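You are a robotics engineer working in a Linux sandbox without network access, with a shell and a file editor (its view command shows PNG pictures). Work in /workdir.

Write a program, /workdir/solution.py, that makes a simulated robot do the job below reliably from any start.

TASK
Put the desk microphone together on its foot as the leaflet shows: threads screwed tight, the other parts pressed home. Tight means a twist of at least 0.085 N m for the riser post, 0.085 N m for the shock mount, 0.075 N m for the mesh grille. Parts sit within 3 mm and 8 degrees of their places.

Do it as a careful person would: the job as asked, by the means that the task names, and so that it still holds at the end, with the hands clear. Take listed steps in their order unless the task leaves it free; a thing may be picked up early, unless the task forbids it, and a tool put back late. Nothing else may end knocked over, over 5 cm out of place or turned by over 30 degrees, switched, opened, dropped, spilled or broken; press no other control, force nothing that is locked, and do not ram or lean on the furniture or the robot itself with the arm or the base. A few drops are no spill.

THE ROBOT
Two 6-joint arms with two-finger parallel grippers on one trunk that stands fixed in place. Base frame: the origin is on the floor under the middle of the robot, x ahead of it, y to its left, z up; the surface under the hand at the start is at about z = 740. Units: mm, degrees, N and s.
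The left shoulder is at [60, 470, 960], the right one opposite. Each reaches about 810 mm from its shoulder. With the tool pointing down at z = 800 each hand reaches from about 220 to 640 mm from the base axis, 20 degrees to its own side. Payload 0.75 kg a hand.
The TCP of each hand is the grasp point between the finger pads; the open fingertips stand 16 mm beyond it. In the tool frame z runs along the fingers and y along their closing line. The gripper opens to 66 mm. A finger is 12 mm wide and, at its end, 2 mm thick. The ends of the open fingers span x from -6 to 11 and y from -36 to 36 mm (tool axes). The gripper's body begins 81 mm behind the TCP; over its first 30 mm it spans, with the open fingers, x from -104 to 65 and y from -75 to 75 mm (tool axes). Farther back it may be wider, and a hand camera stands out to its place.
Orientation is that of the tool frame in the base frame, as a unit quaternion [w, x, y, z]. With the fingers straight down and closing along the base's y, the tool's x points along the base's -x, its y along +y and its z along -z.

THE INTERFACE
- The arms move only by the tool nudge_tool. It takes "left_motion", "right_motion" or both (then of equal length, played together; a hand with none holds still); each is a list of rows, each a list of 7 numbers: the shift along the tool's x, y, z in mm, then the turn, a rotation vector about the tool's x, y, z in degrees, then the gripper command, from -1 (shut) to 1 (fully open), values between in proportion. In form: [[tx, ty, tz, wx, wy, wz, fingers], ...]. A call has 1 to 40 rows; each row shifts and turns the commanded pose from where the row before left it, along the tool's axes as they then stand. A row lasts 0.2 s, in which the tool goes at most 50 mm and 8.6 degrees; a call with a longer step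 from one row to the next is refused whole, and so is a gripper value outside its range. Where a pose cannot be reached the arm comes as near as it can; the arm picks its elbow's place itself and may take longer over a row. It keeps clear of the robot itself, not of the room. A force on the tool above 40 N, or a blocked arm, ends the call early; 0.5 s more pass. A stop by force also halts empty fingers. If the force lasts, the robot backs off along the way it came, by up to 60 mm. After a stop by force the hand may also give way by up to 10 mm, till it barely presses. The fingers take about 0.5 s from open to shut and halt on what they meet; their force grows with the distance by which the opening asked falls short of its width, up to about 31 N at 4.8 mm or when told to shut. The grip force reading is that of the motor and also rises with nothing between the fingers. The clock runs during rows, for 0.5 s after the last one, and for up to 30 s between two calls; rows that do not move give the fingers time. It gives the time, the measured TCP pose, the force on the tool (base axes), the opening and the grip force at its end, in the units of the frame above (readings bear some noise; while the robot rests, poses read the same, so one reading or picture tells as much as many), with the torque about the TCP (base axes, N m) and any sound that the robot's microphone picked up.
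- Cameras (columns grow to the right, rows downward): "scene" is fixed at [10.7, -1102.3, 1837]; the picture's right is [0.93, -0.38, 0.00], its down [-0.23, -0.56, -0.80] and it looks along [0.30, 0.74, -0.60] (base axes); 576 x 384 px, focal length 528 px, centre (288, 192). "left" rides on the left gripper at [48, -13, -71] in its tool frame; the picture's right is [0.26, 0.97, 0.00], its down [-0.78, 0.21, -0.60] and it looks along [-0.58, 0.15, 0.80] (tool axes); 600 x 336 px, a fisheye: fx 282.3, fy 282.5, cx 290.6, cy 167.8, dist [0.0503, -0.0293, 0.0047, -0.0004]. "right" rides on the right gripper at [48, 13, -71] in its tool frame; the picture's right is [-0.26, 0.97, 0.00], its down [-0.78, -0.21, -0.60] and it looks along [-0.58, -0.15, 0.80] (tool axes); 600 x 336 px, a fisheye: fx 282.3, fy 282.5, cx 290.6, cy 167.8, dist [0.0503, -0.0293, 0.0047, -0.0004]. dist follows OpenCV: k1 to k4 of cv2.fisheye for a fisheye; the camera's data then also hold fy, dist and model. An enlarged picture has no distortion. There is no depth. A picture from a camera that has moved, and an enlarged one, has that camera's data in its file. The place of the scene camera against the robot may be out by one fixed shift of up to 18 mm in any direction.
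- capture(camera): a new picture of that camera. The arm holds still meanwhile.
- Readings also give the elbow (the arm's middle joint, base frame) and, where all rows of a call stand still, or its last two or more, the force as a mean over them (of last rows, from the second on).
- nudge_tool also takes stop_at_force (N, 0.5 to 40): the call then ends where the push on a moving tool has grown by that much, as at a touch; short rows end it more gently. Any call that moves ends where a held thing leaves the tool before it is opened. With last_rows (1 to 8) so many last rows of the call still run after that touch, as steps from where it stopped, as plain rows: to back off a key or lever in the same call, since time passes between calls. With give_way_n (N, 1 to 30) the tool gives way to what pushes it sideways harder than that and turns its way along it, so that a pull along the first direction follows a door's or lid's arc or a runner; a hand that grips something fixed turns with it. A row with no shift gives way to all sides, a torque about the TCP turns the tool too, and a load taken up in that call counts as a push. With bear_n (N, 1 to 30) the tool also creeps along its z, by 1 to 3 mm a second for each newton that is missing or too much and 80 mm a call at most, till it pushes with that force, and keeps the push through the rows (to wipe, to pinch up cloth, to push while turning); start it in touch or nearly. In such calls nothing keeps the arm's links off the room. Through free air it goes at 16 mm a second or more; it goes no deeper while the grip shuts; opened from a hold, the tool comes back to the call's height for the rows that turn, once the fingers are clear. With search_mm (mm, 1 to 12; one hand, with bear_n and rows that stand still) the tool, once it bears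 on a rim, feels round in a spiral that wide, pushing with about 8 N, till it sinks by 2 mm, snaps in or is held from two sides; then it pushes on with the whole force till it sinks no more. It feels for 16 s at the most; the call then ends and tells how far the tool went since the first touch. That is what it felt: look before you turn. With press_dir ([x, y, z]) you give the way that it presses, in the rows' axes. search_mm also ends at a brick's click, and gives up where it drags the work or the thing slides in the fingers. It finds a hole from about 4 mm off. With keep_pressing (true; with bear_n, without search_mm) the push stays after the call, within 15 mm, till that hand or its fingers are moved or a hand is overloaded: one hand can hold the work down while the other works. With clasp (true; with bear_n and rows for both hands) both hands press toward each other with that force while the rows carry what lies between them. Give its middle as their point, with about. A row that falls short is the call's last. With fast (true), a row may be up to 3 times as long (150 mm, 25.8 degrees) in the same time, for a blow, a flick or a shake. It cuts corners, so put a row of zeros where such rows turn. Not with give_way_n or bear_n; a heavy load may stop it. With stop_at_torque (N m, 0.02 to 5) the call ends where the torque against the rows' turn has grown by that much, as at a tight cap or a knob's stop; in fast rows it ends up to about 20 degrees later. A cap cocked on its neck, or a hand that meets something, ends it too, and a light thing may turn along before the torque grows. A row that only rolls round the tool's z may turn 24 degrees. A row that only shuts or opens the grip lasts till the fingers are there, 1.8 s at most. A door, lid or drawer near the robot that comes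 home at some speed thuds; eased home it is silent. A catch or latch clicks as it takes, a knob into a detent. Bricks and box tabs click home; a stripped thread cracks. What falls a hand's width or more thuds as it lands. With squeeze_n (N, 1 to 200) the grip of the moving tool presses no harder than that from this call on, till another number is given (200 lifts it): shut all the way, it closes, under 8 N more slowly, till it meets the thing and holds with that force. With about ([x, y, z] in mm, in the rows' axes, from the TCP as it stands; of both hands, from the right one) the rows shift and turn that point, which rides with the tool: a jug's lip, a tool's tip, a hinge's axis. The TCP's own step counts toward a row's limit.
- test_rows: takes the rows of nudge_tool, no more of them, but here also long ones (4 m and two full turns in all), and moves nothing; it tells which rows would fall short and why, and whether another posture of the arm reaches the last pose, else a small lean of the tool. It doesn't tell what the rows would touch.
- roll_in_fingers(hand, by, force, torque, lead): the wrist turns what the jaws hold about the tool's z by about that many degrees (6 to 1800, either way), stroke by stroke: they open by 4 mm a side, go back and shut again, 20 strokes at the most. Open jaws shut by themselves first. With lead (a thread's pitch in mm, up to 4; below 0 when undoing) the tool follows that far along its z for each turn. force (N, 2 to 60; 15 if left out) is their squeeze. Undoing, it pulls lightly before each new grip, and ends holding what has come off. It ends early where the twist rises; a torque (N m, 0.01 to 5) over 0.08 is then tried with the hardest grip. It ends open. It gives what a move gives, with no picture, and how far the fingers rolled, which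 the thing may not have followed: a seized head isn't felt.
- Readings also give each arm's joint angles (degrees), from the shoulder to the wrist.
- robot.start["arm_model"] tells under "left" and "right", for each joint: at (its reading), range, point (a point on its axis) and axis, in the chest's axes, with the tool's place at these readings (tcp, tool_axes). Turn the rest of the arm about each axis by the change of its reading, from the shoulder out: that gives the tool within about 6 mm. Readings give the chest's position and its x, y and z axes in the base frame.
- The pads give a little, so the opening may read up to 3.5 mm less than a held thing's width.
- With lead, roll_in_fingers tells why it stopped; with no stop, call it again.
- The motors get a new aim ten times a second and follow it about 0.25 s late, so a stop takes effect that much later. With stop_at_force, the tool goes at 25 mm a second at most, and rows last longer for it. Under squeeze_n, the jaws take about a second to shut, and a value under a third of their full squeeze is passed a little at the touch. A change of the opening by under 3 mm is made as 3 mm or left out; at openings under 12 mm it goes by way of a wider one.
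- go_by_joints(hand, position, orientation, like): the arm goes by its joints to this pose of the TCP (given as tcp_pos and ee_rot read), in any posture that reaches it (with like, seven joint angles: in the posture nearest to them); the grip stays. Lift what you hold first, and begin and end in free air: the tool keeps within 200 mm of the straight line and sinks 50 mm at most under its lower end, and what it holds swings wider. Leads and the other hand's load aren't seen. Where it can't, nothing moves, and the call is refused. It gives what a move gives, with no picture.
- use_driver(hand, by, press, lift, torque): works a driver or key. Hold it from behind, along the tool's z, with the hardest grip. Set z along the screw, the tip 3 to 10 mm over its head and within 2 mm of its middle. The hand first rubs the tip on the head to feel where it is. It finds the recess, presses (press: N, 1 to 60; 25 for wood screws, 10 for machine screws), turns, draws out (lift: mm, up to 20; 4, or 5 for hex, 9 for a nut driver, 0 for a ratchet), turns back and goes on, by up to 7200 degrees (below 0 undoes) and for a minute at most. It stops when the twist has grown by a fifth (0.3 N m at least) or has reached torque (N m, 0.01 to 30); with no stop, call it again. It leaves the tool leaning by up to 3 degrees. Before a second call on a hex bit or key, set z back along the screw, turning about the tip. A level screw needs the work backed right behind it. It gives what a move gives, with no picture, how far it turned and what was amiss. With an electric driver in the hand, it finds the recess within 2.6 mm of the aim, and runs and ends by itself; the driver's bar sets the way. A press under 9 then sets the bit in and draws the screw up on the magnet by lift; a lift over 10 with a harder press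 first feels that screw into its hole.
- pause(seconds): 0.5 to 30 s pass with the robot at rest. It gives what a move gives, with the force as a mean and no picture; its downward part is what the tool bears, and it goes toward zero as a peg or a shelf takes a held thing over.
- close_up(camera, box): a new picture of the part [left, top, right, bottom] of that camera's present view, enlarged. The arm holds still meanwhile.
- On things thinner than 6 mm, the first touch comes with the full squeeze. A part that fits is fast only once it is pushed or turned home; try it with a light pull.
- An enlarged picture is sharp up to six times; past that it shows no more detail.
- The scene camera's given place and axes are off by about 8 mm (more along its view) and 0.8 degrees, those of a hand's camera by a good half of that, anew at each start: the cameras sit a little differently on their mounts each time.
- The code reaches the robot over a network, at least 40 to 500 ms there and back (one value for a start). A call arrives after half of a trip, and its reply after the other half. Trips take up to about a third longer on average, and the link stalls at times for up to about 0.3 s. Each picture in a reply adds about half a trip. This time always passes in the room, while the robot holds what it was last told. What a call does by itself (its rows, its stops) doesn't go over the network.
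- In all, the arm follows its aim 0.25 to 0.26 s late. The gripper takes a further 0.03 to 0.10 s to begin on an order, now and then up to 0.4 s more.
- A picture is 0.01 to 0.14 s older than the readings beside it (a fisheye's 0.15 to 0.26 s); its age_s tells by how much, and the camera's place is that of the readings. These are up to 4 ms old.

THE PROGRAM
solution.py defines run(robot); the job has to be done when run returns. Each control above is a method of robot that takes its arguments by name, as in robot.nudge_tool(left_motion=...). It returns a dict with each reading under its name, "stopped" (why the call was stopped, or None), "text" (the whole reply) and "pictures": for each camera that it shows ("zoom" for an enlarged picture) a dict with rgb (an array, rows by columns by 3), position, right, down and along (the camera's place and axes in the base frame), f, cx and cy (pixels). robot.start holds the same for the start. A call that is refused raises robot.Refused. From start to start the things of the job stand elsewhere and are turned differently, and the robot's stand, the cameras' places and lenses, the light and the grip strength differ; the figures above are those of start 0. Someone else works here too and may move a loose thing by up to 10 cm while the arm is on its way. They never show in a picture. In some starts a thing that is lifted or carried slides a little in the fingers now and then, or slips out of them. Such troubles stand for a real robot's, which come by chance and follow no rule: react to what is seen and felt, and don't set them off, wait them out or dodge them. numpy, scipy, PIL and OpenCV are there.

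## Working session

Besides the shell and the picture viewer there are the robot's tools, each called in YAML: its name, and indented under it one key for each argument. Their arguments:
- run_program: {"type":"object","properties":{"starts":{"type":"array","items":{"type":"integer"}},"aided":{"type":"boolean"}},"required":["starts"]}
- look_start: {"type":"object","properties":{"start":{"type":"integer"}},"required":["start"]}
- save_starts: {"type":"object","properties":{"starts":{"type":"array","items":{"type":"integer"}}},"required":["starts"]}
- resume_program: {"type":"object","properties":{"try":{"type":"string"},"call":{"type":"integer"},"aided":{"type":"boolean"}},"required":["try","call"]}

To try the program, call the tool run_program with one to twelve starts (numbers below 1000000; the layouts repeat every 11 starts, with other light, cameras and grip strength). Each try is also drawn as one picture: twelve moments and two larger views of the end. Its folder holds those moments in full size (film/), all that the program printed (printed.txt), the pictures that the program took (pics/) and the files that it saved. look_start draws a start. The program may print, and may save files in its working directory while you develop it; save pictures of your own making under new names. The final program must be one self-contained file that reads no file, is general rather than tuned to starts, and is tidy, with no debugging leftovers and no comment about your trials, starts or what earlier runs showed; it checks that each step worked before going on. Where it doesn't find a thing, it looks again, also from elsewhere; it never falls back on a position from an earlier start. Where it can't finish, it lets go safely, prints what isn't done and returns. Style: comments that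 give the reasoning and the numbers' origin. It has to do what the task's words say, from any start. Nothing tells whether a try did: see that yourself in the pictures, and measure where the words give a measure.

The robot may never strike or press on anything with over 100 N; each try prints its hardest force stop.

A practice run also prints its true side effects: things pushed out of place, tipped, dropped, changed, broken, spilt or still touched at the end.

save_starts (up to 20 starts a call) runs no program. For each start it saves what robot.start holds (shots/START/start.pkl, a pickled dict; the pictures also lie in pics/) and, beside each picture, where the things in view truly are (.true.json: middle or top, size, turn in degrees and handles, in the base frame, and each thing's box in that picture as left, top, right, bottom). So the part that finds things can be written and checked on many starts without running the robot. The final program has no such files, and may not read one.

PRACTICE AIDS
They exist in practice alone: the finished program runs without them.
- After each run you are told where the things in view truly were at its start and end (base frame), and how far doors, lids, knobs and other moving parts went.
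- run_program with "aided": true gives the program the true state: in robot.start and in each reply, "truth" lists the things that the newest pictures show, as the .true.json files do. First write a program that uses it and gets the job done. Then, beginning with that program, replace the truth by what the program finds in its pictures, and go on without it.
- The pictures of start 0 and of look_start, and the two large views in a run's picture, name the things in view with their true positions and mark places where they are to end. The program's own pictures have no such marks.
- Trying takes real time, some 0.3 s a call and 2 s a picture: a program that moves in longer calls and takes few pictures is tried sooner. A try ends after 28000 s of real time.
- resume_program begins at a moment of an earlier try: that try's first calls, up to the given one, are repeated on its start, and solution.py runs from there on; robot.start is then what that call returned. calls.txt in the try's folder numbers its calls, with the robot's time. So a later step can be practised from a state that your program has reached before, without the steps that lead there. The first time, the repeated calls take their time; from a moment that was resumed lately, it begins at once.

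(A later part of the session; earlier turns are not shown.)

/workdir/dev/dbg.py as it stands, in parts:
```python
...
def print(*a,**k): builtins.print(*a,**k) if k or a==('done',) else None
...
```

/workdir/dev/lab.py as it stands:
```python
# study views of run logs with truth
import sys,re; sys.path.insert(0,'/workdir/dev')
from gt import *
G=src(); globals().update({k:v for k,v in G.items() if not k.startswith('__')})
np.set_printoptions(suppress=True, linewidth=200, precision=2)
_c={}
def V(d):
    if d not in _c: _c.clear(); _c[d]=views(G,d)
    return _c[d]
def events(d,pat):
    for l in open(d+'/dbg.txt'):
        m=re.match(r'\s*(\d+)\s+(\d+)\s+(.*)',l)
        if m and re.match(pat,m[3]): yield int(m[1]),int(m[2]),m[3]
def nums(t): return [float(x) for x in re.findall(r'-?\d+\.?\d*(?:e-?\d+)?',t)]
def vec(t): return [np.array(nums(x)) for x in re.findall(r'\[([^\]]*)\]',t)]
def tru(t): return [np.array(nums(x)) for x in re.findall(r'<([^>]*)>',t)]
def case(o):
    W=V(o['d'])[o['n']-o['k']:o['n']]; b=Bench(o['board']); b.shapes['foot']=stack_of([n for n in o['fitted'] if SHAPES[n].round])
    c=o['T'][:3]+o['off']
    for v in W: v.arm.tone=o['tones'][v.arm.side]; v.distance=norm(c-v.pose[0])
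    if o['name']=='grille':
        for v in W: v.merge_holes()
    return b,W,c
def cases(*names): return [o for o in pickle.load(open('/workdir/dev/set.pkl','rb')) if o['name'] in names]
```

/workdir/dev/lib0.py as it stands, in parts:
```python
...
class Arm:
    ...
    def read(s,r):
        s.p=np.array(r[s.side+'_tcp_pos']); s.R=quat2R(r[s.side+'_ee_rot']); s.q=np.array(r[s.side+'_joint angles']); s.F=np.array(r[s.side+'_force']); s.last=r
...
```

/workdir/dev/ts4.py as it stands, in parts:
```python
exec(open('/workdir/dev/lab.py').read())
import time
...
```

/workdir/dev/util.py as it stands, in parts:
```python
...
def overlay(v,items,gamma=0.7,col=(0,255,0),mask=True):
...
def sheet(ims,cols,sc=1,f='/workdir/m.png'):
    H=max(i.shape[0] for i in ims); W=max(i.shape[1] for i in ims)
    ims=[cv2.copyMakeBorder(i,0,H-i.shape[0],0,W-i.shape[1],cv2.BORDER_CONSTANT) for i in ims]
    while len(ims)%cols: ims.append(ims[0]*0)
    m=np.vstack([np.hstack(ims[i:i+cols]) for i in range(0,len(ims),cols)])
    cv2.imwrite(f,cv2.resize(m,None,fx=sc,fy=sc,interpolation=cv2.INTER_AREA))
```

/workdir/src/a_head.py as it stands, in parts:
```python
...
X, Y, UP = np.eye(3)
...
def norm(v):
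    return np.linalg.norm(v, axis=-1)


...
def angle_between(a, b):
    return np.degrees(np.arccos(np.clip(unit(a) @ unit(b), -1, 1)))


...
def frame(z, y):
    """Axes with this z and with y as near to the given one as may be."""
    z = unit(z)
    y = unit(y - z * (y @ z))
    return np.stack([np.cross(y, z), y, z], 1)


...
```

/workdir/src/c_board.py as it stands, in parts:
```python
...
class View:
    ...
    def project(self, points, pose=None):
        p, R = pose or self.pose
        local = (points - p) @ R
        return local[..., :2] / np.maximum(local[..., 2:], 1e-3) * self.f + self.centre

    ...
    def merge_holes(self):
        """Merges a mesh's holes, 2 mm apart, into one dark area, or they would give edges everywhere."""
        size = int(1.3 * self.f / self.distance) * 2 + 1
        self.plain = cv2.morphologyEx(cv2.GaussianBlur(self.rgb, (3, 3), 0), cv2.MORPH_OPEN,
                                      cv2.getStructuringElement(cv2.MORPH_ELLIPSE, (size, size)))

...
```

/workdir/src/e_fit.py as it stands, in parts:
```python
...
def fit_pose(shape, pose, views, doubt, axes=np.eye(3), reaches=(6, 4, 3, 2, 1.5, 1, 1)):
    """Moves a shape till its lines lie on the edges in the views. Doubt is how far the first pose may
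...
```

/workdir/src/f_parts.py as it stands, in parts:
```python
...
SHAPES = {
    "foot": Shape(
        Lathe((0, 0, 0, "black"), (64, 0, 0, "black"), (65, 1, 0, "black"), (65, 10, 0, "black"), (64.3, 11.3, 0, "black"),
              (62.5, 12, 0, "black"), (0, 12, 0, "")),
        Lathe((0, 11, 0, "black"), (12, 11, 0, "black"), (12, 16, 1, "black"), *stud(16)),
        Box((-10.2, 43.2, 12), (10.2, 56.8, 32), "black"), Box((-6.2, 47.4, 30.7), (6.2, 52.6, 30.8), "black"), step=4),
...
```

```bash
cd /workdir; cat dev/util.py | sed -n 1,66p; grep -h -E "(study|confirm|in hand|check) grille" runs/025_start2[2-8]/dbg.txt | cut -c1-170 | head -70
```

```text
import numpy as np, json, glob, pickle, cv2
from PIL import Image
def loadpic(f):
    j=json.load(open(f[:-4]+'.json')); p={k:(np.array(v,float) if isinstance(v,list) else v) for k,v in j.items()}
    p['rgb']=np.array(Image.open(f).convert('RGB')); return p
def run(n): return glob.glob('/workdir/runs/%03d_*'%n)[0]
def log(n): return pickle.load(open(run(n)+'/log.pkl','rb'))
def load_src(*names):
    import builtins
    g={}; exec(''.join(open('/workdir/'+n).read() for n in names),g); return g
class Fake:
    def __init__(s,d):
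        s.L=pickle.load(open(d+'/log.pkl','rb')); s.start=s.L[0][2]
def aim_track(G,d,side):
    """(call index, name, aim joints, read joints, reply, rows)"""
    r=Fake(d); a=G['Arm'](r,side); aim=None; out=[]
    from scipy.spatial.transform import Rotation as Rot
    for i,(n,kw,rep) in enumerate(r.L):
        if n=='go_by_joints' and kw['hand']==side:
            w,x,y,z=kw['orientation']; aim=(np.array(kw['position']),Rot.from_quat([x,y,z,w]).as_matrix()); rows=0
        elif n=='nudge_tool' and side+'_motion' in kw and aim is not None:
            rows=len(kw[side+'_motion'])
            for row in kw[side+'_motion']: aim=(aim[0]+aim[1]@row[:3],aim[1]@G['turn'](row[3:6]))
        else: continue
        a.take(rep); out.append((i,n,a.nearest(aim,a.q),a.q,rep,rows))
    return out
def views(G,d):
    """View objects of a run, with the dev notes"""
    V=pickle.load(open(d+'/views.pkl','rb')); fs=sorted(glob.glob(d+'/pics/*zoom.png'),key=lambda f:int(f.split('/')[-1].split('_')[0])); out=[]
    class A: pass
    for v in V:
        if v['n'] is None: continue
        a=None
        if v['side']: a=A(); a.side=v['side']; a.mount=v['cal'][2]; a.reading=v['reading']; a.width=v['opening']
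        w=G['View'](loadpic(fs[v['n']]),v['pose'],a); w.note=v; w.file=fs[v['n']]
        out.append(w)
    return out
def rectify(v,o,ax,ay,xr,yr,s=4,step=10):
    x,y=np.meshgrid(np.arange(xr[0],xr[1],1/s),np.arange(yr[0],yr[1],1/s))
    px=v.project(o+x[...,None]*ax+y[...,None]*ay).astype(np.float32)
    im=cv2.remap(np.ascontiguousarray(v.rgb[...,::-1]),px,None,cv2.INTER_LINEAR)
    im=(255*(im/255.)**0.6).astype(np.uint8); g=im.copy()
    for a in range(-(-xr[0]//step)*step,xr[1],step):
        u=int((a-xr[0])*s); cv2.line(g,(u,0),(u,g.shape[0]),(0,0,255) if a==0 else (255,200,0),1)
    for a in range(-(-yr[0]//step)*step,yr[1],step):
        u=int((a-yr[0])*s); cv2.line(g,(0,u),(g.shape[1],u),(0,0,255) if a==0 else (255,200,0),1)
    im=cv2.addWeighted(im,0.65,g,0.35,0)
    for a in range(-(-xr[0]//(2*step))*2*step,xr[1],2*step): cv2.putText(im,str(a),(int((a-xr[0])*s),10),0,0.4,(0,0,0))
    for a in range(-(-yr[0]//(2*step))*2*step,yr[1],2*step): cv2.putText(im,str(a),(0,int((a-yr[0])*s)),0,0.4,(0,0,0))
    return im

def overlay(v,items,gamma=0.7,col=(0,255,0),mask=True):
    im=(255*(v.rgb[...,::-1]/255.)**gamma).astype(np.uint8).copy()
    if mask:
        c,_=cv2.findContours(v.hidden,cv2.RETR_LIST,cv2.CHAIN_APPROX_SIMPLE); cv2.drawContours(im,c,-1,(255,0,255),1)
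    for shape,pose in items:
        pts,_=shape.outline((v.pose[0]-pose[0])@pose[1])
        for u in v.project(pts@pose[1].T+pose[0]):
            if abs(u).max()<5000: cv2.circle(im,(int(u[0]*8),int(u[1]*8)),10,col,-1,cv2.LINE_AA,3)
    return im
def sheet(ims,cols,sc=1,f='/workdir/m.png'):
    H=max(i.shape[0] for i in ims); W=max(i.shape[1] for i in ims)
    ims=[cv2.copyMakeBorder(i,0,H-i.shape[0],0,W-i.shape[1],cv2.BORDER_CONSTANT) for i in ims]
    while len(ims)%cols: ims.append(ims[0]*0)
    m=np.vstack([np.hstack(ims[i:i+cols]) for i in range(0,len(ims),cols)])
    cv2.imwrite(f,cv2.resize(m,None,fx=sc,fy=sc,interpolation=cv2.INTER_AREA))
 443 104 study grille 1.05 0.47 [502.7  -66.59 767.62] [-0.91  0.41 -0.01] -115 <477 -60 768 y-115 t90>
 445 105   confirm grille 0.33 [ 0.03 -0.61 -0.25] [-0.91  0.42 -0.01]
 457 106   in hand grille [0.45, 0.38, 0.25, 0.21, 0.16, 0.39, 0.4, 0.45] [6.13 0.09 9.29] [ 0.98 -0.01 -0.18] was [5.94 0.   8.29] [ 0.98  0.   -0.18] 38.8
 466 108 study grille 1.06 0.42 [ 457.22 -304.54  758.76] [-0.01 -1.    0.02] 101 <453 -333 760 y0 t90>
 468 109   confirm grille 0.28 [-0.06 -0.34 -1.16] [ 0.   -1.    0.02]
 475 110   in hand grille [0.51, 0.22, 0.19, 0.49, 0.33, 0.25, 0.46, 0.51] [ 4.9  -0.22  1.35] [-0.85  0.01 -0.53] was [3.9  0.   1.88] [-0.85  0.   -0.53] 37.6
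 492 112 study grille 1.11 0.28 [ 460.19 -328.89  740.54] [-0.01 -0.03  1.  ] 98 <456 -332 766 y-53 t0>
 494 113   confirm grille 0.21 [-0.32 -1.12 -0.49] [-0.01 -0.03  1.  ]
 505 117 study grille 1.1 0.31 [ 460.56 -328.81  740.94] [-0.02 -0.03  1.  ] 105 <456 -332 766 y-53 t0>
 507 118   confirm grille 0.23 [-0.71 -0.9  -0.36] [-0.02 -0.03  1.  ]
 513 119   in hand grille [0.51, 0.28, 0.29, 0.28, 0.28, 0.31, 0.16, 0.51] [ 2.17 -0.05  3.58] [-0.04  0.   -1.  ] was [2.79 0.   3.56] [-0. -0. -1.] 37.6
 530 123   in hand grille [0.52, 0.23, 0.29, 0.44, 0.49, 0.38, 0.19, 0.52] [ 1.89 -0.11  2.75] [-0.08 -0.   -1.  ] was [ 2.17 -0.05  3.58] [-0.04  0.   -1.  ] 37.6
 535 124   confirm grille 0.52 [ 0.75 -0.37 -0.19] [0. 0. 1.]
 545 125   confirm grille 0.48 [-0.31  0.03 -0.34] [0. 0. 1.]
 558 126   confirm grille 0.5 [-0.76  0.21 -0.16] [0. 0. 1.]
 569 127   confirm grille 0.52 [-1.25  0.52 -0.06] [0. 0. 1.]
 581 128   confirm grille 0.52 [-0.24  0.4  -0.35] [0. 0. 1.]
 600 130 check grille 0.51 [-0.08 -0.17  0.28] 0.0 foot [302.97   6.99 739.56] <301 4 903 y56 t0> <301 4 756 y24 t0>
 112  40 study grille 0.84 0.43 [342.85 -89.99 757.87] [ 1.   -0.07  0.02] -97 <367 -90 760 y87 t90>
 114  41   confirm grille 0.28 [ 0.9   0.4  -0.81] [ 1.   -0.07  0.01]
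 120  42   in hand grille [0.52, 0.18, 0.23, 0.44, 0.34, 0.35, 0.44, 0.52] [2.49 0.4  5.13] [-0.82 -0.01 -0.57] was [2.58 0.   5.24] [-0.85 -0.   -0.52] 37.8
 550 121 study grille 1.05 0.21 [ 364.71 -175.82  740.57] [-0.01 -0.04  1.  ] 93 <364 -175 766 y-60 t0>
 560 126 study grille 1.14 0.29 [ 365.28 -177.22  739.54] [-0.02  0.01  1.  ] 94 <364 -175 766 y-60 t0>
 562 127   confirm grille 0.27 [-0.65  0.54 -0.57] [-0.02  0.01  1.  ]
 569 128   in hand grille [0.39, 0.18, 0.28, 0.28, 0.43, 0.27, 0.19, 0.43] [1.76 0.05 1.36] [ 0.07  0.   -1.  ] was [1.59 0.   3.79] [ 0.01  0.   -1.  ] 37.8
 594 132   in hand grille [0.45, 0.26, 0.24, 0.47, 0.33, 0.24, 0.19, 0.47] [3.3  0.38 6.4 ] [ 0.14  0.01 -0.99] was [1.76 0.05 1.36] [ 0.07  0.   -1.  ] 37.5
 599 133   confirm grille 0.21 [ 0.4  -1.04  0.28] [-0.    0.01  1.  ]
 610 137 check grille 0.58 [-0.34  0.42  2.83] 0.8 foot [300.76  10.26 740.85] <299 10 906 y-16 t0> <299 10 756 y29 t0>
 613 138   confirm grille 0.55 [-2.13 -1.52 -0.67] [-0.   -0.01  1.  ]
 620 139   confirm grille 0.35 [ 1.94 -0.96 -1.32] [-0.  0.  1.]
 630 140   confirm grille 0.38 [ 0.5  -2.39  0.36] [-0.  0.  1.]
 640 141   confirm grille 0.22 [-0.01 -1.26 -0.33] [ 0. -0.  1.]
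 651 145 check grille 0.49 [-0.39  0.09  1.43] 0.9 foot [300.69   9.47 740.65] <299 10 904 y163 t0> <299 10 756 y29 t0>
 654 146   confirm grille 0.51 [-2.2  -1.41 -0.69] [ 0.   -0.01  1.  ]
 661 147   confirm grille 0.39 [ 1.68 -0.91 -1.18] [0. 0. 1.]
 671 148   confirm grille 0.21 [-0.06 -1.8  -0.16] [ 0. -0.  1.]
 682 152 check grille 0.5 [0.01 0.18 0.89] 0.3 foot [301.08   9.59 741.08] <299 10 903 y-109 t0> <299 10 756 y29 t0>
 684 153   confirm grille 0.54 [-0.79 -0.43  0.11] [-0.    0.01  1.  ]
 696 154   confirm grille 0.46 [-0.04  0.44 -1.  ] [-0.  0.  1.]
 705 155   confirm grille 0.43 [ 0.01  0.96 -1.14] [ 0. -0.  1.]
 721 157 check grille 0.49 [-0.33  0.06  0.2 ] 0.4 foot [300.88   9.44 740.57] <298 10 903 y-35 t0> <298 10 756 y29 t0>
 503 115 study grille 0.91 0.31 [ 532.34 -159.29  767.66] [-0.92 -0.4   0.  ] -66 <507 -168 768 y-68 t90>
 506 116   confirm grille 0.24 [ 0.3   1.99 -0.09] [-0.91 -0.42 -0.  ]
 531 120 study grille 0.31 0.05 [ 517.56 -153.71  808.05] [ 0.16 -0.1  -0.98] 89 <590 -134 773 y173 t129>
 541 125 study grille 1.01 0.29 [ 621.29 -130.53  800.17] [-0.45  0.06 -0.89] -81 <590 -134 773 y173 t129>
 543 126   confirm grille 0.08 [1.12 1.32 0.41] [-0.45  0.06 -0.89]
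 554 130 study grille 0.85 0.17 [ 588.37 -127.17  756.1 ] [ 0.35 -0.37  0.86] 85 <590 -134 773 y173 t129>
 564 135 study grille 0.93 0.32 [ 612.81 -141.96  788.65] [-0.67  0.35 -0.65] 76 <590 -134 773 y173 t129>
 566 136   confirm grille 0.48 [-1.77 -0.72 -0.82] [-0.7   0.33 -0.64]
 572 137   in hand grille [0.52, 0.07, 0.42, 0.21, 0.16, 0.37, 0.36, 0.52] [ 3.82 -0.33 11.8 ] [ 0.86 -0.02  0.52] was [ 4.51  0.   11.68] [0.88 0.   0.48] 38.8
 581 139 study grille 0.8 0.33 [ 446.67 -291.34  757.26] [ 0.5  -0.87  0.01] 32 <457 -314 760 y29 t90>
 583 140   confirm grille 0.26 [-0.35 -0.3  -0.53] [ 0.51 -0.86  0.  ]
 589 141   in hand grille [0.52, 0.39, 0.26, 0.47, 0.18, 0.22, 0.49, 0.52] [ 4.86 -0.29  3.48] [-0.83 -0.   -0.56] was [3.14 0.   3.54] [-0.82 -0.   -0.57] 37.6
 599 143 study grille 1.01 0.32 [ 438.34 -317.52  740.  ] [0.04 0.01 1.  ] 95 <437 -317 766 y72 t0>
 601 144   confirm grille 0.17 [-0.44  0.09 -0.74] [0.03 0.01 1.  ]
 612 148 study grille 1.04 0.25 [ 439.93 -316.92  741.35] [0.   0.02 1.  ] 95 <437 -317 766 y72 t0>
 622 153 study grille 1.05 0.27 [ 439.84 -316.16  740.16] [-0.   -0.03  1.  ] 99 <437 -317 766 y72 t0>
 652 167 study grille 1.08 0.25 [ 440.4  -316.96  740.94] [-0.02  0.02  1.  ] 91 <437 -317 766 y72 t0>
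 663 171 study grille 1.1 0.31 [ 440.4  -317.48  739.68] [-0.03 -0.    1.  ] 111 <437 -317 766 y72 t0>
 665 172   confirm grille 0.22 [-1.11  0.29 -0.3 ] [-0.03 -0.01  1.  ]
 672 173   in hand grille [0.47, 0.13, 0.35, 0.28, 0.34, 0.31, 0.26, 0.47] [ 1.06 -0.54  2.04] [-0.01  0.   -1.  ] was [2.65 0.   2.09] [ 0. -0. -1.] 38.4
 687 177   in hand grille [0.57, 0.32, 0.34, 0.4, 0.38, 0.44, 0.23, 0.57] [ 0.97 -0.68  2.24] [-0.01  0.   -1.  ] was [ 1.06 -0.54  2.04] [-0.01  0.   -1.  ] 38.0
 692 178   confirm grille 0.43 [-0.57  0.89  0.64] [ 0. -0.  1.]
 701 179   confirm grille 0.47 [-0.65  0.9   0.03] [ 0. -0.  1.]
 713 180   confirm grille 0.46 [-0.47  0.85 -0.01] [-0. -0.  1.]
 724 181   confirm grille 0.45 [-0.33  0.02 -0.05] [-0. -0.  1.]
 736 182   confirm grille 0.46 [ 0.37  0.29 -0.46] [ 0. -0.  1.]
 754 184 check grille 0.44 [-0.24 -0.58 -0.25] 0.3 foot [309.99   6.25 741.08] <307 7 903 y52 t0> <307 7 756 y32 t0>
  86  32 study grille 1.11 0.43 [318.71  43.14 758.27] [ 0.43 -0.9   0.  ] 26 <334 19 760 y-156 t90>
  89  33   confirm grille 0.31 [ 0.83 -0.4  -0.94] [ 0.43 -0.91 -0.01]
```

```bash
cd /workdir; cat > dev/g1.py <<'E'
exec(open('/workdir/dev/lab.py').read())
ims=[]
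for s,ns in ((22,(110,111,112)),(23,(119,120,126)),(24,(141,142,143))):
    d=f'runs/025_start{s}'; W=V(d)
    ev=[e for e in events(d,'study grille') if e[1]>ns[0]][0]
    p,z=vec(ev[2])[:2]; P=p,frame(z,Y)
    for n in ns:
        v=W[n]; v.distance=norm(p+25*UP-v.pose[0]); v.merge_holes()
        pose,sup=fit_pose(SHAPES['grille'],P,[v],(3,3,2,2,2,2))
        im=overlay(v,[(SHAPES['grille'],pose)],gamma=0.8); c=v.project(p+25*UP).astype(int); h=int(45*v.f/v.distance)
        def crop(im):
            im=cv2.copyMakeBorder(im,h,h,h,h,0); return cv2.resize(im[c[1]:c[1]+2*h,c[0]:c[0]+2*h],(300,300),interpolation=cv2.INTER_AREA)
        a=crop(im); cv2.putText(a,'%.2f'%sup,(5,15),0,0.5,(0,0,255)); ims+= [a,crop(np.ascontiguousarray(v.plain[...,::-1]))]
sheet(ims,6)
E
python3 dev/g1.py
```

```text
(no output)
```

View /workdir/m.png

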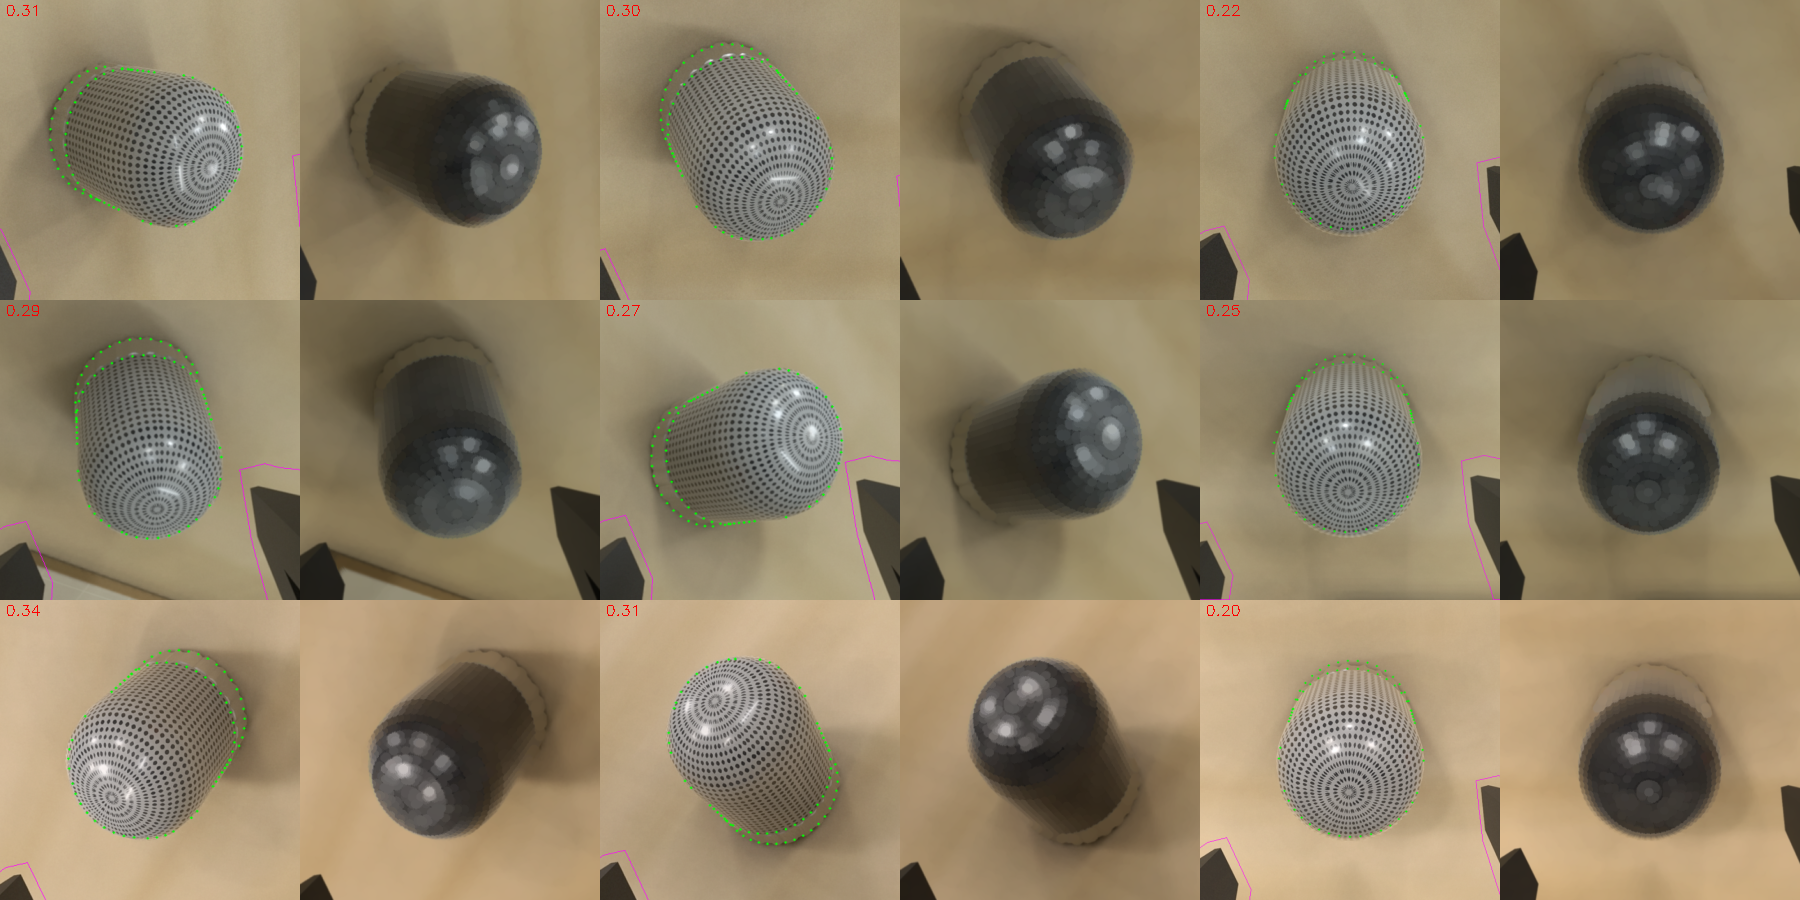

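```bash
cd /workdir; cat > dev/g2.py <<'E'
exec(open('/workdir/dev/lab.py').read())
rows=collections.defaultdict(list)
for d in sorted(glob.glob('runs/02[2-5]_*')):
    for c,n,t in events(d,'study'):
        w=t.split(); name=w[1]; sc,su=float(w[2]),float(w[3]); v=vec(t); T=tru(t)
        if len(v)<2 or not T: rows[name].append((sc,su,99,d,c)); continue
        sh=SHAPES[name]; p,z=v[:2]; T=T[0]
        mid=p+z*(sh.height/2 if name!='foot' else 16)
        err=norm((mid-T[:3])[:2]); tilt=angle_between(z,UP)
        bad=err>(10 if name!='filter' else 25) or abs(tilt-T[4])>12 and abs(180-tilt-T[4])>12 
        rows[name].append((sc,su,bad,d,c))
for n,r in rows.items():
    good=np.array([x[:2] for x in r if not x[2]]); print(n,len(good),'low support',sorted(map(tuple,good.tolist()),key=lambda x:x[1])[:8],'low score',sorted(map(tuple,good.tolist()))[:4])
    print('    bad',sorted([x[:2] for x in r if x[2]],key=lambda x:-x[1])[:14])
rows=collections.defaultdict(list)
for d in sorted(glob.glob('runs/02[4-5]_*')):
    for c,n,t in events(d,'confirm'):
        w=t.split(); rows[w[1]].append(float(w[2]))
for n,r in rows.items(): print(n,len(r),sorted(r)[:22])
E
python3 dev/g2.py
```

```text
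foot 168 low support [(0.93, 0.33), (1.0, 0.39), (1.15, 0.39), (1.04, 0.41), (0.99, 0.43), (1.09, 0.44), (1.15, 0.46), (1.06, 0.46)] low score [(0.93, 0.33), (0.99, 0.43), (1.0, 0.39), (1.04, 0.41)]
    bad [(0.11, 0.03)]
riser 40 low support [(0.74, 0.32), (0.71, 0.32), (0.77, 0.34), (0.81, 0.35), (0.83, 0.4), (0.75, 0.43), (0.88, 0.45), (0.84, 0.45)] low score [(0.64, 0.52), (0.66, 0.52), (0.69, 0.49), (0.71, 0.32)]
    bad [(2.0, 0.8), (0.7, 0.29), (0.8, 0.24), (0.77, 0.23), (0.75, 0.23), (0.79, 0.23), (0.76, 0.23), (0.79, 0.23), (0.7, 0.22), (0.79, 0.21), (0.78, 0.21), (0.73, 0.21), (0.76, 0.21), (0.69, 0.2)]
mount 14 low support [(1.26, 0.52), (1.24, 0.56), (1.33, 0.68), (1.32, 0.7), (1.28, 0.71), (1.28, 0.73), (1.31, 0.74), (1.3, 0.74)] low score [(1.24, 0.56), (1.25, 0.75), (1.26, 0.52), (1.28, 0.71)]
    bad [(0.26, 0.21), (0.62, 0.18), (0.18, 0.15), (0.27, 0.15), (0.47, 0.14), (0.7, 0.13), (0.71, 0.09), (0.28, 0.07), (0.04, 0.06), (0.09, 0.03), (0.06, 0.03)]
body 38 low support [(1.1, 0.39), (1.04, 0.53), (1.19, 0.57), (1.0, 0.6), (1.03, 0.61), (1.01, 0.63), (0.95, 0.63), (1.08, 0.63)] low score [(0.95, 0.63), (0.97, 0.68), (0.98, 0.69), (0.99, 0.71)]
    bad [(0.61, 0.34), (0.12, 0.08)]
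capsule 18 low support [(1.05, 0.43), (1.19, 0.48), (1.18, 0.64), (1.05, 0.66), (1.06, 0.67), (1.18, 0.67), (1.12, 0.68), (1.16, 0.69)] low score [(1.04, 0.76), (1.05, 0.43), (1.05, 0.66), (1.06, 0.67)]
    bad []
grille 63 low support [(1.05, 0.21), (1.08, 0.22), (1.11, 0.22), (0.95, 0.22), (0.98, 0.23), (1.03, 0.24), (1.09, 0.24), (0.98, 0.24)] low score [(0.8, 0.33), (0.82, 0.47), (0.84, 0.43), (0.91, 0.31)]
    bad [(2.0, 0.9), (2.0, 0.85), (2.0, 0.84), (2.0, 0.83), (1.01, 0.29), (0.85, 0.17), (0.31, 0.05)]
foam 33 low support [(0.87, 0.27), (0.8, 0.27), (0.85, 0.28), (0.88, 0.32), (0.91, 0.34), (0.96, 0.34), (0.99, 0.41), (0.95, 0.43)] low score [(0.8, 0.27), (0.85, 0.28), (0.87, 0.27), (0.88, 0.32)]
    bad [(0.42, 0.18)]
filter 62 low support [(1.12, 0.43), (1.16, 0.43), (1.13, 0.44), (1.18, 0.45), (1.09, 0.45), (1.18, 0.46), (1.13, 0.46), (1.18, 0.47)] low score [(0.98, 0.59), (1.03, 0.56), (1.06, 0.61), (1.07, 0.63)]
    bad []
riser 86 [0.05, 0.08, 0.09, 0.12, 0.12, 0.13, 0.15, 0.24, 0.26, 0.27, 0.27, 0.29, 0.3, 0.31, 0.31, 0.32, 0.32, 0.33, 0.33, 0.33, 0.35, 0.35]
grille 65 [0.08, 0.17, 0.19, 0.2, 0.21, 0.21, 0.21, 0.21, 0.22, 0.22, 0.22, 0.22, 0.22, 0.23, 0.24, 0.24, 0.24, 0.26, 0.26, 0.27, 0.28, 0.28]
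foot 76 [0.02, 0.28, 0.41, 0.49, 0.49, 0.49, 0.5, 0.51, 0.51, 0.52, 0.53, 0.53, 0.54, 0.55, 0.55, 0.56, 0.57, 0.57, 0.57, 0.57, 0.58, 0.58]
filter 62 [0.54, 0.57, 0.6, 0.61, 0.61, 0.63, 0.63, 0.64, 0.64, 0.64, 0.64, 0.64, 0.65, 0.65, 0.65, 0.65, 0.66, 0.67, 0.68, 0.68, 0.68, 0.68]
capsule 21 [0.63, 0.65, 0.65, 0.72, 0.75, 0.75, 0.78, 0.79, 0.79, 0.8, 0.81, 0.81, 0.82, 0.82, 0.82, 0.83, 0.83, 0.86, 0.86, 0.87, 0.9]
mount 60 [0.65, 0.74, 0.74, 0.74, 0.74, 0.75, 0.75, 0.75, 0.75, 0.75, 0.75, 0.75, 0.75, 0.75, 0.76, 0.76, 0.76, 0.76, 0.76, 0.76, 0.76, 0.76]
body 32 [0.0, 0.58, 0.61, 0.62, 0.63, 0.63, 0.64, 0.64, 0.64, 0.66, 0.66, 0.66, 0.66, 0.66, 0.67, 0.67, 0.67, 0.67, 0.68, 0.68, 0.69, 0.69]
foam 32 [0.37, 0.44, 0.46, 0.47, 0.48, 0.48, 0.48, 0.5, 0.51, 0.52, 0.53, 0.53, 0.54, 0.56, 0.56, 0.57, 0.58, 0.58, 0.58, 0.58, 0.59, 0.62]
```

```bash
cd /workdir; grep -B2 -A3 -E "confirm riser 0\.(0|1|2[0-4])" runs/02[45]_*/dbg.txt | cut -c6-200 | head -70
```

```text
024_start11/dbg.txt- 153  64 study riser 0.77 0.23 [487.5  117.02 766.08] [-0.08 -0.03  1.  ] 94 <427 -121 755 y-179 t77>
024_start11/dbg.txt- 153  64 take riser left [41.19 49.99 61.82 -4.73 65.72 57.28] 0.3 [ 0.  0. 27.]
024_start11/dbg.txt: 155  65   confirm riser 0.13 [ 1.93 -3.11 -0.03] [-0.08 -0.03  1.  ]
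024_start11/dbg.txt- 155  65 TROUBLE the riser is not where it was
024_start11/dbg.txt- 160  67 study foot 1.12 0.56 [526.3   72.96 748.15] [-0.01 -0.01  1.  ] 180 <525 70 764 y-90 t0>
024_start11/dbg.txt- 164  69 study riser 0.77 0.14 [479.35 119.18 767.83] [ 0.75 -0.62  0.25] 102 <427 -121 755 y-179 t77>

024_start11/dbg.txt- 221  96 study riser 0.75 0.23 [487.8  122.05 776.31] [-0.08 -0.01  1.  ] -102 <427 -121 755 y-179 t77>
024_start11/dbg.txt- 221  96 take riser left [36.44 58.16 44.38  7.45 85.13 42.77] 0.3 [ 0.  0. 27.]
024_start11/dbg.txt: 223  97   confirm riser 0.05 [-0.98  1.73 -0.  ] [-0.08 -0.01  1.  ]
024_start11/dbg.txt- 223  97 TROUBLE the riser is not where it was
024_start11/dbg.txt- 228  99 study foot 1.11 0.59 [526.58  73.38 747.63] [-0.01 -0.01  1.  ] -180 <525 70 764 y-90 t0>
024_start11/dbg.txt- 232 101 study riser 0.78 0.21 [473.94 110.96 808.74] [ 0.01 -0.2  -0.98] -75 <427 -121 755 y-179 t77>

024_start11/dbg.txt- 242 106 study riser 0.8 0.24 [472.57  86.81 751.65] [-0.12  0.03  0.99] 63 <427 -121 755 y-179 t77>
024_start11/dbg.txt- 242 106 take riser left [45.01 42.32 82.92 -9.37 34.13 14.3 ] 0.5 [ 0.  0. 27.]
024_start11/dbg.txt: 244 107   confirm riser 0.08 [-0.13  0.58 -0.07] [-0.12  0.03  0.99]
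024_start11/dbg.txt- 244 107 TROUBLE the riser is not where it was
024_start11/dbg.txt-Traceback (most recent call last):
024_start11/dbg.txt-  File "solution.py", line 2097, in harness

024_start12/dbg.txt- 132  44 study riser 0.7 0.29 [457.59  25.83 784.74] [ 0.87 -0.19 -0.46] -77 <643 329 755 y89 t115>
024_start12/dbg.txt- 132  44 take riser left [ 50.53  53.14  61.76 -14.89  45.66  50.5 ] 0.8 [ 0.  0. 27.]
024_start12/dbg.txt: 134  45   confirm riser 0.12 [-0.4  -3.32  0.19] [ 0.86 -0.2  -0.46]
024_start12/dbg.txt- 134  45 TROUBLE the riser is not where it was
024_start12/dbg.txt- 139  47 study foot 1.14 0.58 [481.89  64.69 748.27] [0.01 0.01 1.  ] 77 <479 67 764 y167 t0>
024_start12/dbg.txt- 143  49 study riser 0.6 0.16 [459.36  22.93 772.11] [0.99 0.11 0.08] 114 <643 329 755 y89 t115>

024_start12/dbg.txt- 210  81 study riser 0.79 0.23 [443.27 112.81 775.43] [0.11 0.12 0.99] -85 <643 329 755 y89 t115>
024_start12/dbg.txt- 210  81 take riser left [ 45.44  44.55  70.75  -6.53  64.26 -87.29] 0.3 [ 0.  0. 27.]
024_start12/dbg.txt: 212  82   confirm riser 0.12 [ 1.7  -1.42  0.05] [0.11 0.12 0.99]
024_start12/dbg.txt- 212  82 TROUBLE the riser is not where it was
024_start12/dbg.txt- 217  84 study foot 1.07 0.5 [481.67  65.32 748.5 ] [ 0. -0.  1.] 77 <479 67 764 y167 t0>
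024_start12/dbg.txt- 221  86 study riser 0.82 0.17 [432.42 110.18 769.51] [ 0.78 -0.58  0.21] -168 <643 329 755 y89 t115>

024_start18/dbg.txt- 276 118 study riser 0.76 0.23 [401.49  82.95 759.27] [-0.09 -0.15  0.98] 60 <348 164 750 y-24 t90>
024_start18/dbg.txt- 276 118 take riser left [ 47.61  44.02  74.98   5.5   59.51 -74.68] 0.4 [ 0.  0. 27.]
024_start18/dbg.txt: 278 119   confirm riser 0.15 [3.4  0.56 0.05] [-0.08 -0.15  0.98]
024_start18/dbg.txt- 278 119 TROUBLE the riser is not where it was
024_start18/dbg.txt- 283 121 study foot 1.12 0.57 [456.97  67.76 748.36] [ 0.01 -0.    1.  ] -3 <455 66 764 y87 t0>
024_start18/dbg.txt- 287 123 study riser 0.78 0.16 [408.93 113.72 769.38] [ 0.62 -0.78  0.04] 42 <348 164 750 y-24 t90>

024_start19/dbg.txt- 149  57 study riser 0.79 0.23 [332.76 140.64 769.05] [-0.16 -0.37  0.91] 77 <305 332 750 y-175 t90>
024_start19/dbg.txt- 149  57 take riser left [ 55.49  33.39  94.24  -8.66  57.83 -53.43] 0.2 [ 0.  0. 27.]
024_start19/dbg.txt: 151  58   confirm riser 0.09 [ 2.66 -0.    0.04] [-0.15 -0.37  0.91]
024_start19/dbg.txt- 151  58 TROUBLE the riser is not where it was
024_start19/dbg.txt- 156  60 study foot 1.1 0.58 [390.45 139.36 748.17] [0.01 0.01 1.  ] -10 <389 137 764 y81 t0>
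024_start19/dbg.txt- 160  62 study riser 0.7 0.18 [341.27 131.06 768.9 ] [0.32 0.83 0.45] -98 <305 332 750 y-175 t90>

025_start30/dbg.txt- 137  43 study riser 0.81 0.35 [440.11 118.16 748.07] [-0.   -0.01  1.  ] 79 <438 117 774 y-16 t0>
025_start30/dbg.txt- 137  43 take riser left [43.14 46.64 72.11 -0.55 61.32 -7.9 ] 0.1 [ 0.  0. 27.]
025_start30/dbg.txt: 139  44   confirm riser 0.24 [-0.2  -0.05 -0.79] [-0. -0.  1.]
025_start30/dbg.txt- 141  44   at [-1.7   0.11 -0.7 ] [-0.6  1.1  3.2]
025_start30/dbg.txt- 142  44   width 18.9
025_start30/dbg.txt- 145  45   in hand riser [0.71, 0.18, 0.22, 0.3, 0.48, 0.34, 0.23, 0.71] [3.71 0.31 4.04] [ 0.    0.01 -1.  ] was [4.71 0.   3.88] [-0.  0. -1.] 18.9
```

```bash
cd /workdir; grep -n -A16 "hover_mount" runs/025_start31/dbg.txt | cut -c1-250 | head -50; echo; grep -B8 -A22 "hover_grille" runs/025_start32/dbg.txt | cut -c1-270 | head -60
```

```text
69: 240  64 STATE hover_mount 240
70- 241  64   down [ 0.   -0.82  9.61] F [-2.3  4.3 14. ] Tz 0.02 w 54.7 <305 -8 822 y-104 t0> <305 -8 756 y39 t0>
71- 243  64   searched [0.87 7.78 9.01] F [ 3.5 -5.  -2. ] Tz 0.00 w 55.0 <305 1 822 y-103 t0> <305 1 756 y54 t0>
72- 246  65   in hand mount [0.46, 0.45, 0.23, 0.73, 0.34, 0.4, 0.31, 0.73] [3.54 0.71 9.49] [-0.01  0.02 -1.  ] was [3.35 0.67 5.14] [-0.01  0.01 -1.  ] 55.0
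73- 253  68   confirm foot 0.02 [-0.09 -0.2  -0.01] [ 0. -0.  1.]
74- 253  68 TROUBLE the foot is not where it was
75- 256  69   in hand mount [0.76, 0.26, 0.3, 0.32, 0.34, 0.38, 0.35, 0.76] [3.57 0.72 9.47] [-0.01  0.02 -1.  ] was [3.54 0.71 9.49] [-0.01  0.02 -1.  ] 55.0
76- 258  70   in hand mount [0.76, 0.23, 0.39, 0.26, 0.32, 0.31, 0.73, 0.76] [3.75 0.69 9.25] [ 0.1   0.02 -0.99] was [3.57 0.72 9.47] [-0.01  0.02 -1.  ] 55.0
77- 259  70 TROUBLE the left arm was stopped: stopped in row 8 (left hand): the held thing left the tool; the commanded pose is now the measured one
78- 267  72 study foot 0.11 0.03 [304.9   15.09 748.32] [0.02 0.19 0.98] 166 <385 138 760 y130 t4>
79- 273  75   searched foot 160 0.8 [379.07 140.65 755.96] <385 138 760 y130 t4>
80- 278  77 study foot 0.99 0.43 [382.52 141.45 744.88] [-0.06 -0.01  1.  ] 41 <385 138 760 y130 t4>
81- 278  77 take foot left [40.2  36.28 93.07 -3.22 48.45 83.24] 0.9 [0, 50, 24]
82- 280  78   confirm foot 0.28 [-0.4   0.34  0.28] [-0.05 -0.    1.  ]
83- 282  78   at [ 0.35 -0.26  0.15] [ 0.9 -0.6  2.1]
84- 283  78   width 20.5
85- 284  78   slid 36 [-4.23 -2.61  0.08] [ 0.55 -0.12  0.23 -0.19 -0.32 -0.64] [-7.5 25.2  3.4] 20.5

 514 123 take grille right [ 44.13  30.47 106.3    3.89  42.7  -71.94] 0.2 [ 0.  0. 25.]
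 516 124   confirm grille 0.22 [ 0.7  -1.19 -0.15] [ 0.02 -0.04  1.  ]
 519 124   at [ 1.44 -0.22  0.86] [ 1.1 -1.4  2.9]
 520 124   width 37.8
 523 125   in hand grille [0.37, 0.17, 0.28, 0.3, 0.37, 0.32, 0.22, 0.4] [ 3.94  0.19 -2.62] [ 0.42  0.   -0.91] was [4.41 0.   2.68] [ 0. -0. -1.] 37.8
 528 127   confirm foot 0.72 [ 0.2   0.45 -0.17] [-0.  0.  1.]
 538 127   hover 33.19999999999999 [ 1.47 -1.35 -5.28] [55.16 46.59 44.39 24.73 94.8  75.79]
 547 127   hover 12 [-0.51  0.7   1.21] [54.96 47.62 47.74 24.38 91.46 74.05]
 547 127 STATE hover_grille 547
 548 127   down [ 0.52  0.75 10.14] F [10.6  1.6 22.7] Tz 0.03 w 38.0 <295 19 910 y174 t2> <300 17 756 y23 t0>
 550 127   searched [ 0.3   0.24 10.23] F [ 2.1  3.2 -0.2] Tz 0.02 w 38.0 <294 18 910 y176 t3> <300 17 756 y23 t0>
 553 128   in hand grille [0.06, 0.51, 0.04, 0.34, 0.07, 0.09, 0.12, 0.51] [ 9.48  0.51 -0.33] [ 0.46  0.01 -0.89] was [ 3.94  0.19 -2.62] [ 0.42  0.   -0.91] 38.0
 558 130   confirm foot 0.77 [-0.31  0.42 -0.07] [-0.  0.  1.]
 561 130   hover 33.19999999999999 [ 0.14 -0.72  0.41] [53.95 47.71 44.06 26.38 95.06 74.86]
 563 130   hover 12 [-0.22 -0.04  0.33] [53.87 48.27 47.07 26.3  92.08 73.29]
 563 130 STATE hover_grille 563
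 564 130   down [0.88 0.75 6.06] F [ 5.6  6.4 11.9] Tz 0.06 w 38.0 <300 17 906 y174 t0> <300 17 756 y23 t0>
 566 130   searched [0.12 2.09 5.99] F [3.  2.3 0.1] Tz -0.00 w 38.2 <299 19 906 y170 t1> <299 17 756 y24 t0>
 569 131   in hand grille [0.63, 0.23, 0.1, 0.49, 0.42, 0.4, 0.37, 0.63] [8.57 0.37 2.26] [ 0.44  0.   -0.9 ] was [ 9.48  0.51 -0.33] [ 0.46  0.01 -0.89] 38.0
 571 131 TROUBLE the right arm was stopped: stopped in row 5 (right hand): the force on the tool passed its limit at 40 N (the readings are from after the stop); the commanded pose is now the measured one
 574 132   in hand grille [0.47, 0.24, 0.14, 0.35, 0.46, 0.35, 0.29, 0.47] [8.58 0.09 3.69] [ 0.42  0.   -0.91] was [8.57 0.37 2.26] [ 0.44  0.   -0.9 ] 38.0
 575 132 TROUBLE the right arm was stopped: stopped in row 7 (right hand): the force on the tool passed its limit at 40 N (the readings are from after the stop); the commanded pose is now the measured one
 578 133   in hand grille [0.51, 0.17, 0.24, 0.25, 0.43, 0.32, 0.32, 0.51] [ 8.48 -0.38  4.16] [ 0.41 -0.01 -0.91] was [8.58 0.09 3.69] [ 0.42  0.   -0.91] 38.0
 579 133 TROUBLE the right arm was stopped: stopped in row 6 (right hand): the force on the tool passed its limit at 40 N (the readings are from after the stop); the commanded pose is now the measured one
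 582 134   in hand grille [0.55, 0.06, 0.26, 0.36, 0.26, 0.46, 0.45, 0.55] [ 8.43 -0.69  4.38] [ 0.4  -0.01 -0.92] was [ 8.48 -0.38  4.16] [ 0.41 -0.01 -0.91] 38.0
 583 134 TROUBLE the right arm was stopped: stopped in row 10 (right hand): the force on the tool passed its limit at 45 N (the readings are from after the stop); the commanded pose is now the measured one
 586 135   in hand grille [0.5, 0.09, 0.52, 0.29, 0.45, 0.53, 0.17, 0.53] [ 7.87 -0.17  4.03] [ 0.26 -0.02 -0.97] was [ 8.43 -0.69  4.38] [ 0.4  -0.01 -0.92] 38.2
 587 135 TROUBLE the right arm was stopped: stopped in row 8 (right hand): the force on the tool passed its limit at 47 N (the readings are from after the stop); the commanded pose is now the measured one
Traceback (most recent call last):
  File "solution.py", line 2105, in harness
    try: f(ROBOT)
         ~^^^^^^^
  File "solution.py", line 2111, in main
    job=Job(robot); job.set_up(); job.assemble(); print('done')
                                  ~~~~~~~~~~~~^^
  File "solution.py", line 2033, in assemble
    self.recover()
    ~~~~~~~~~~~~^^
```

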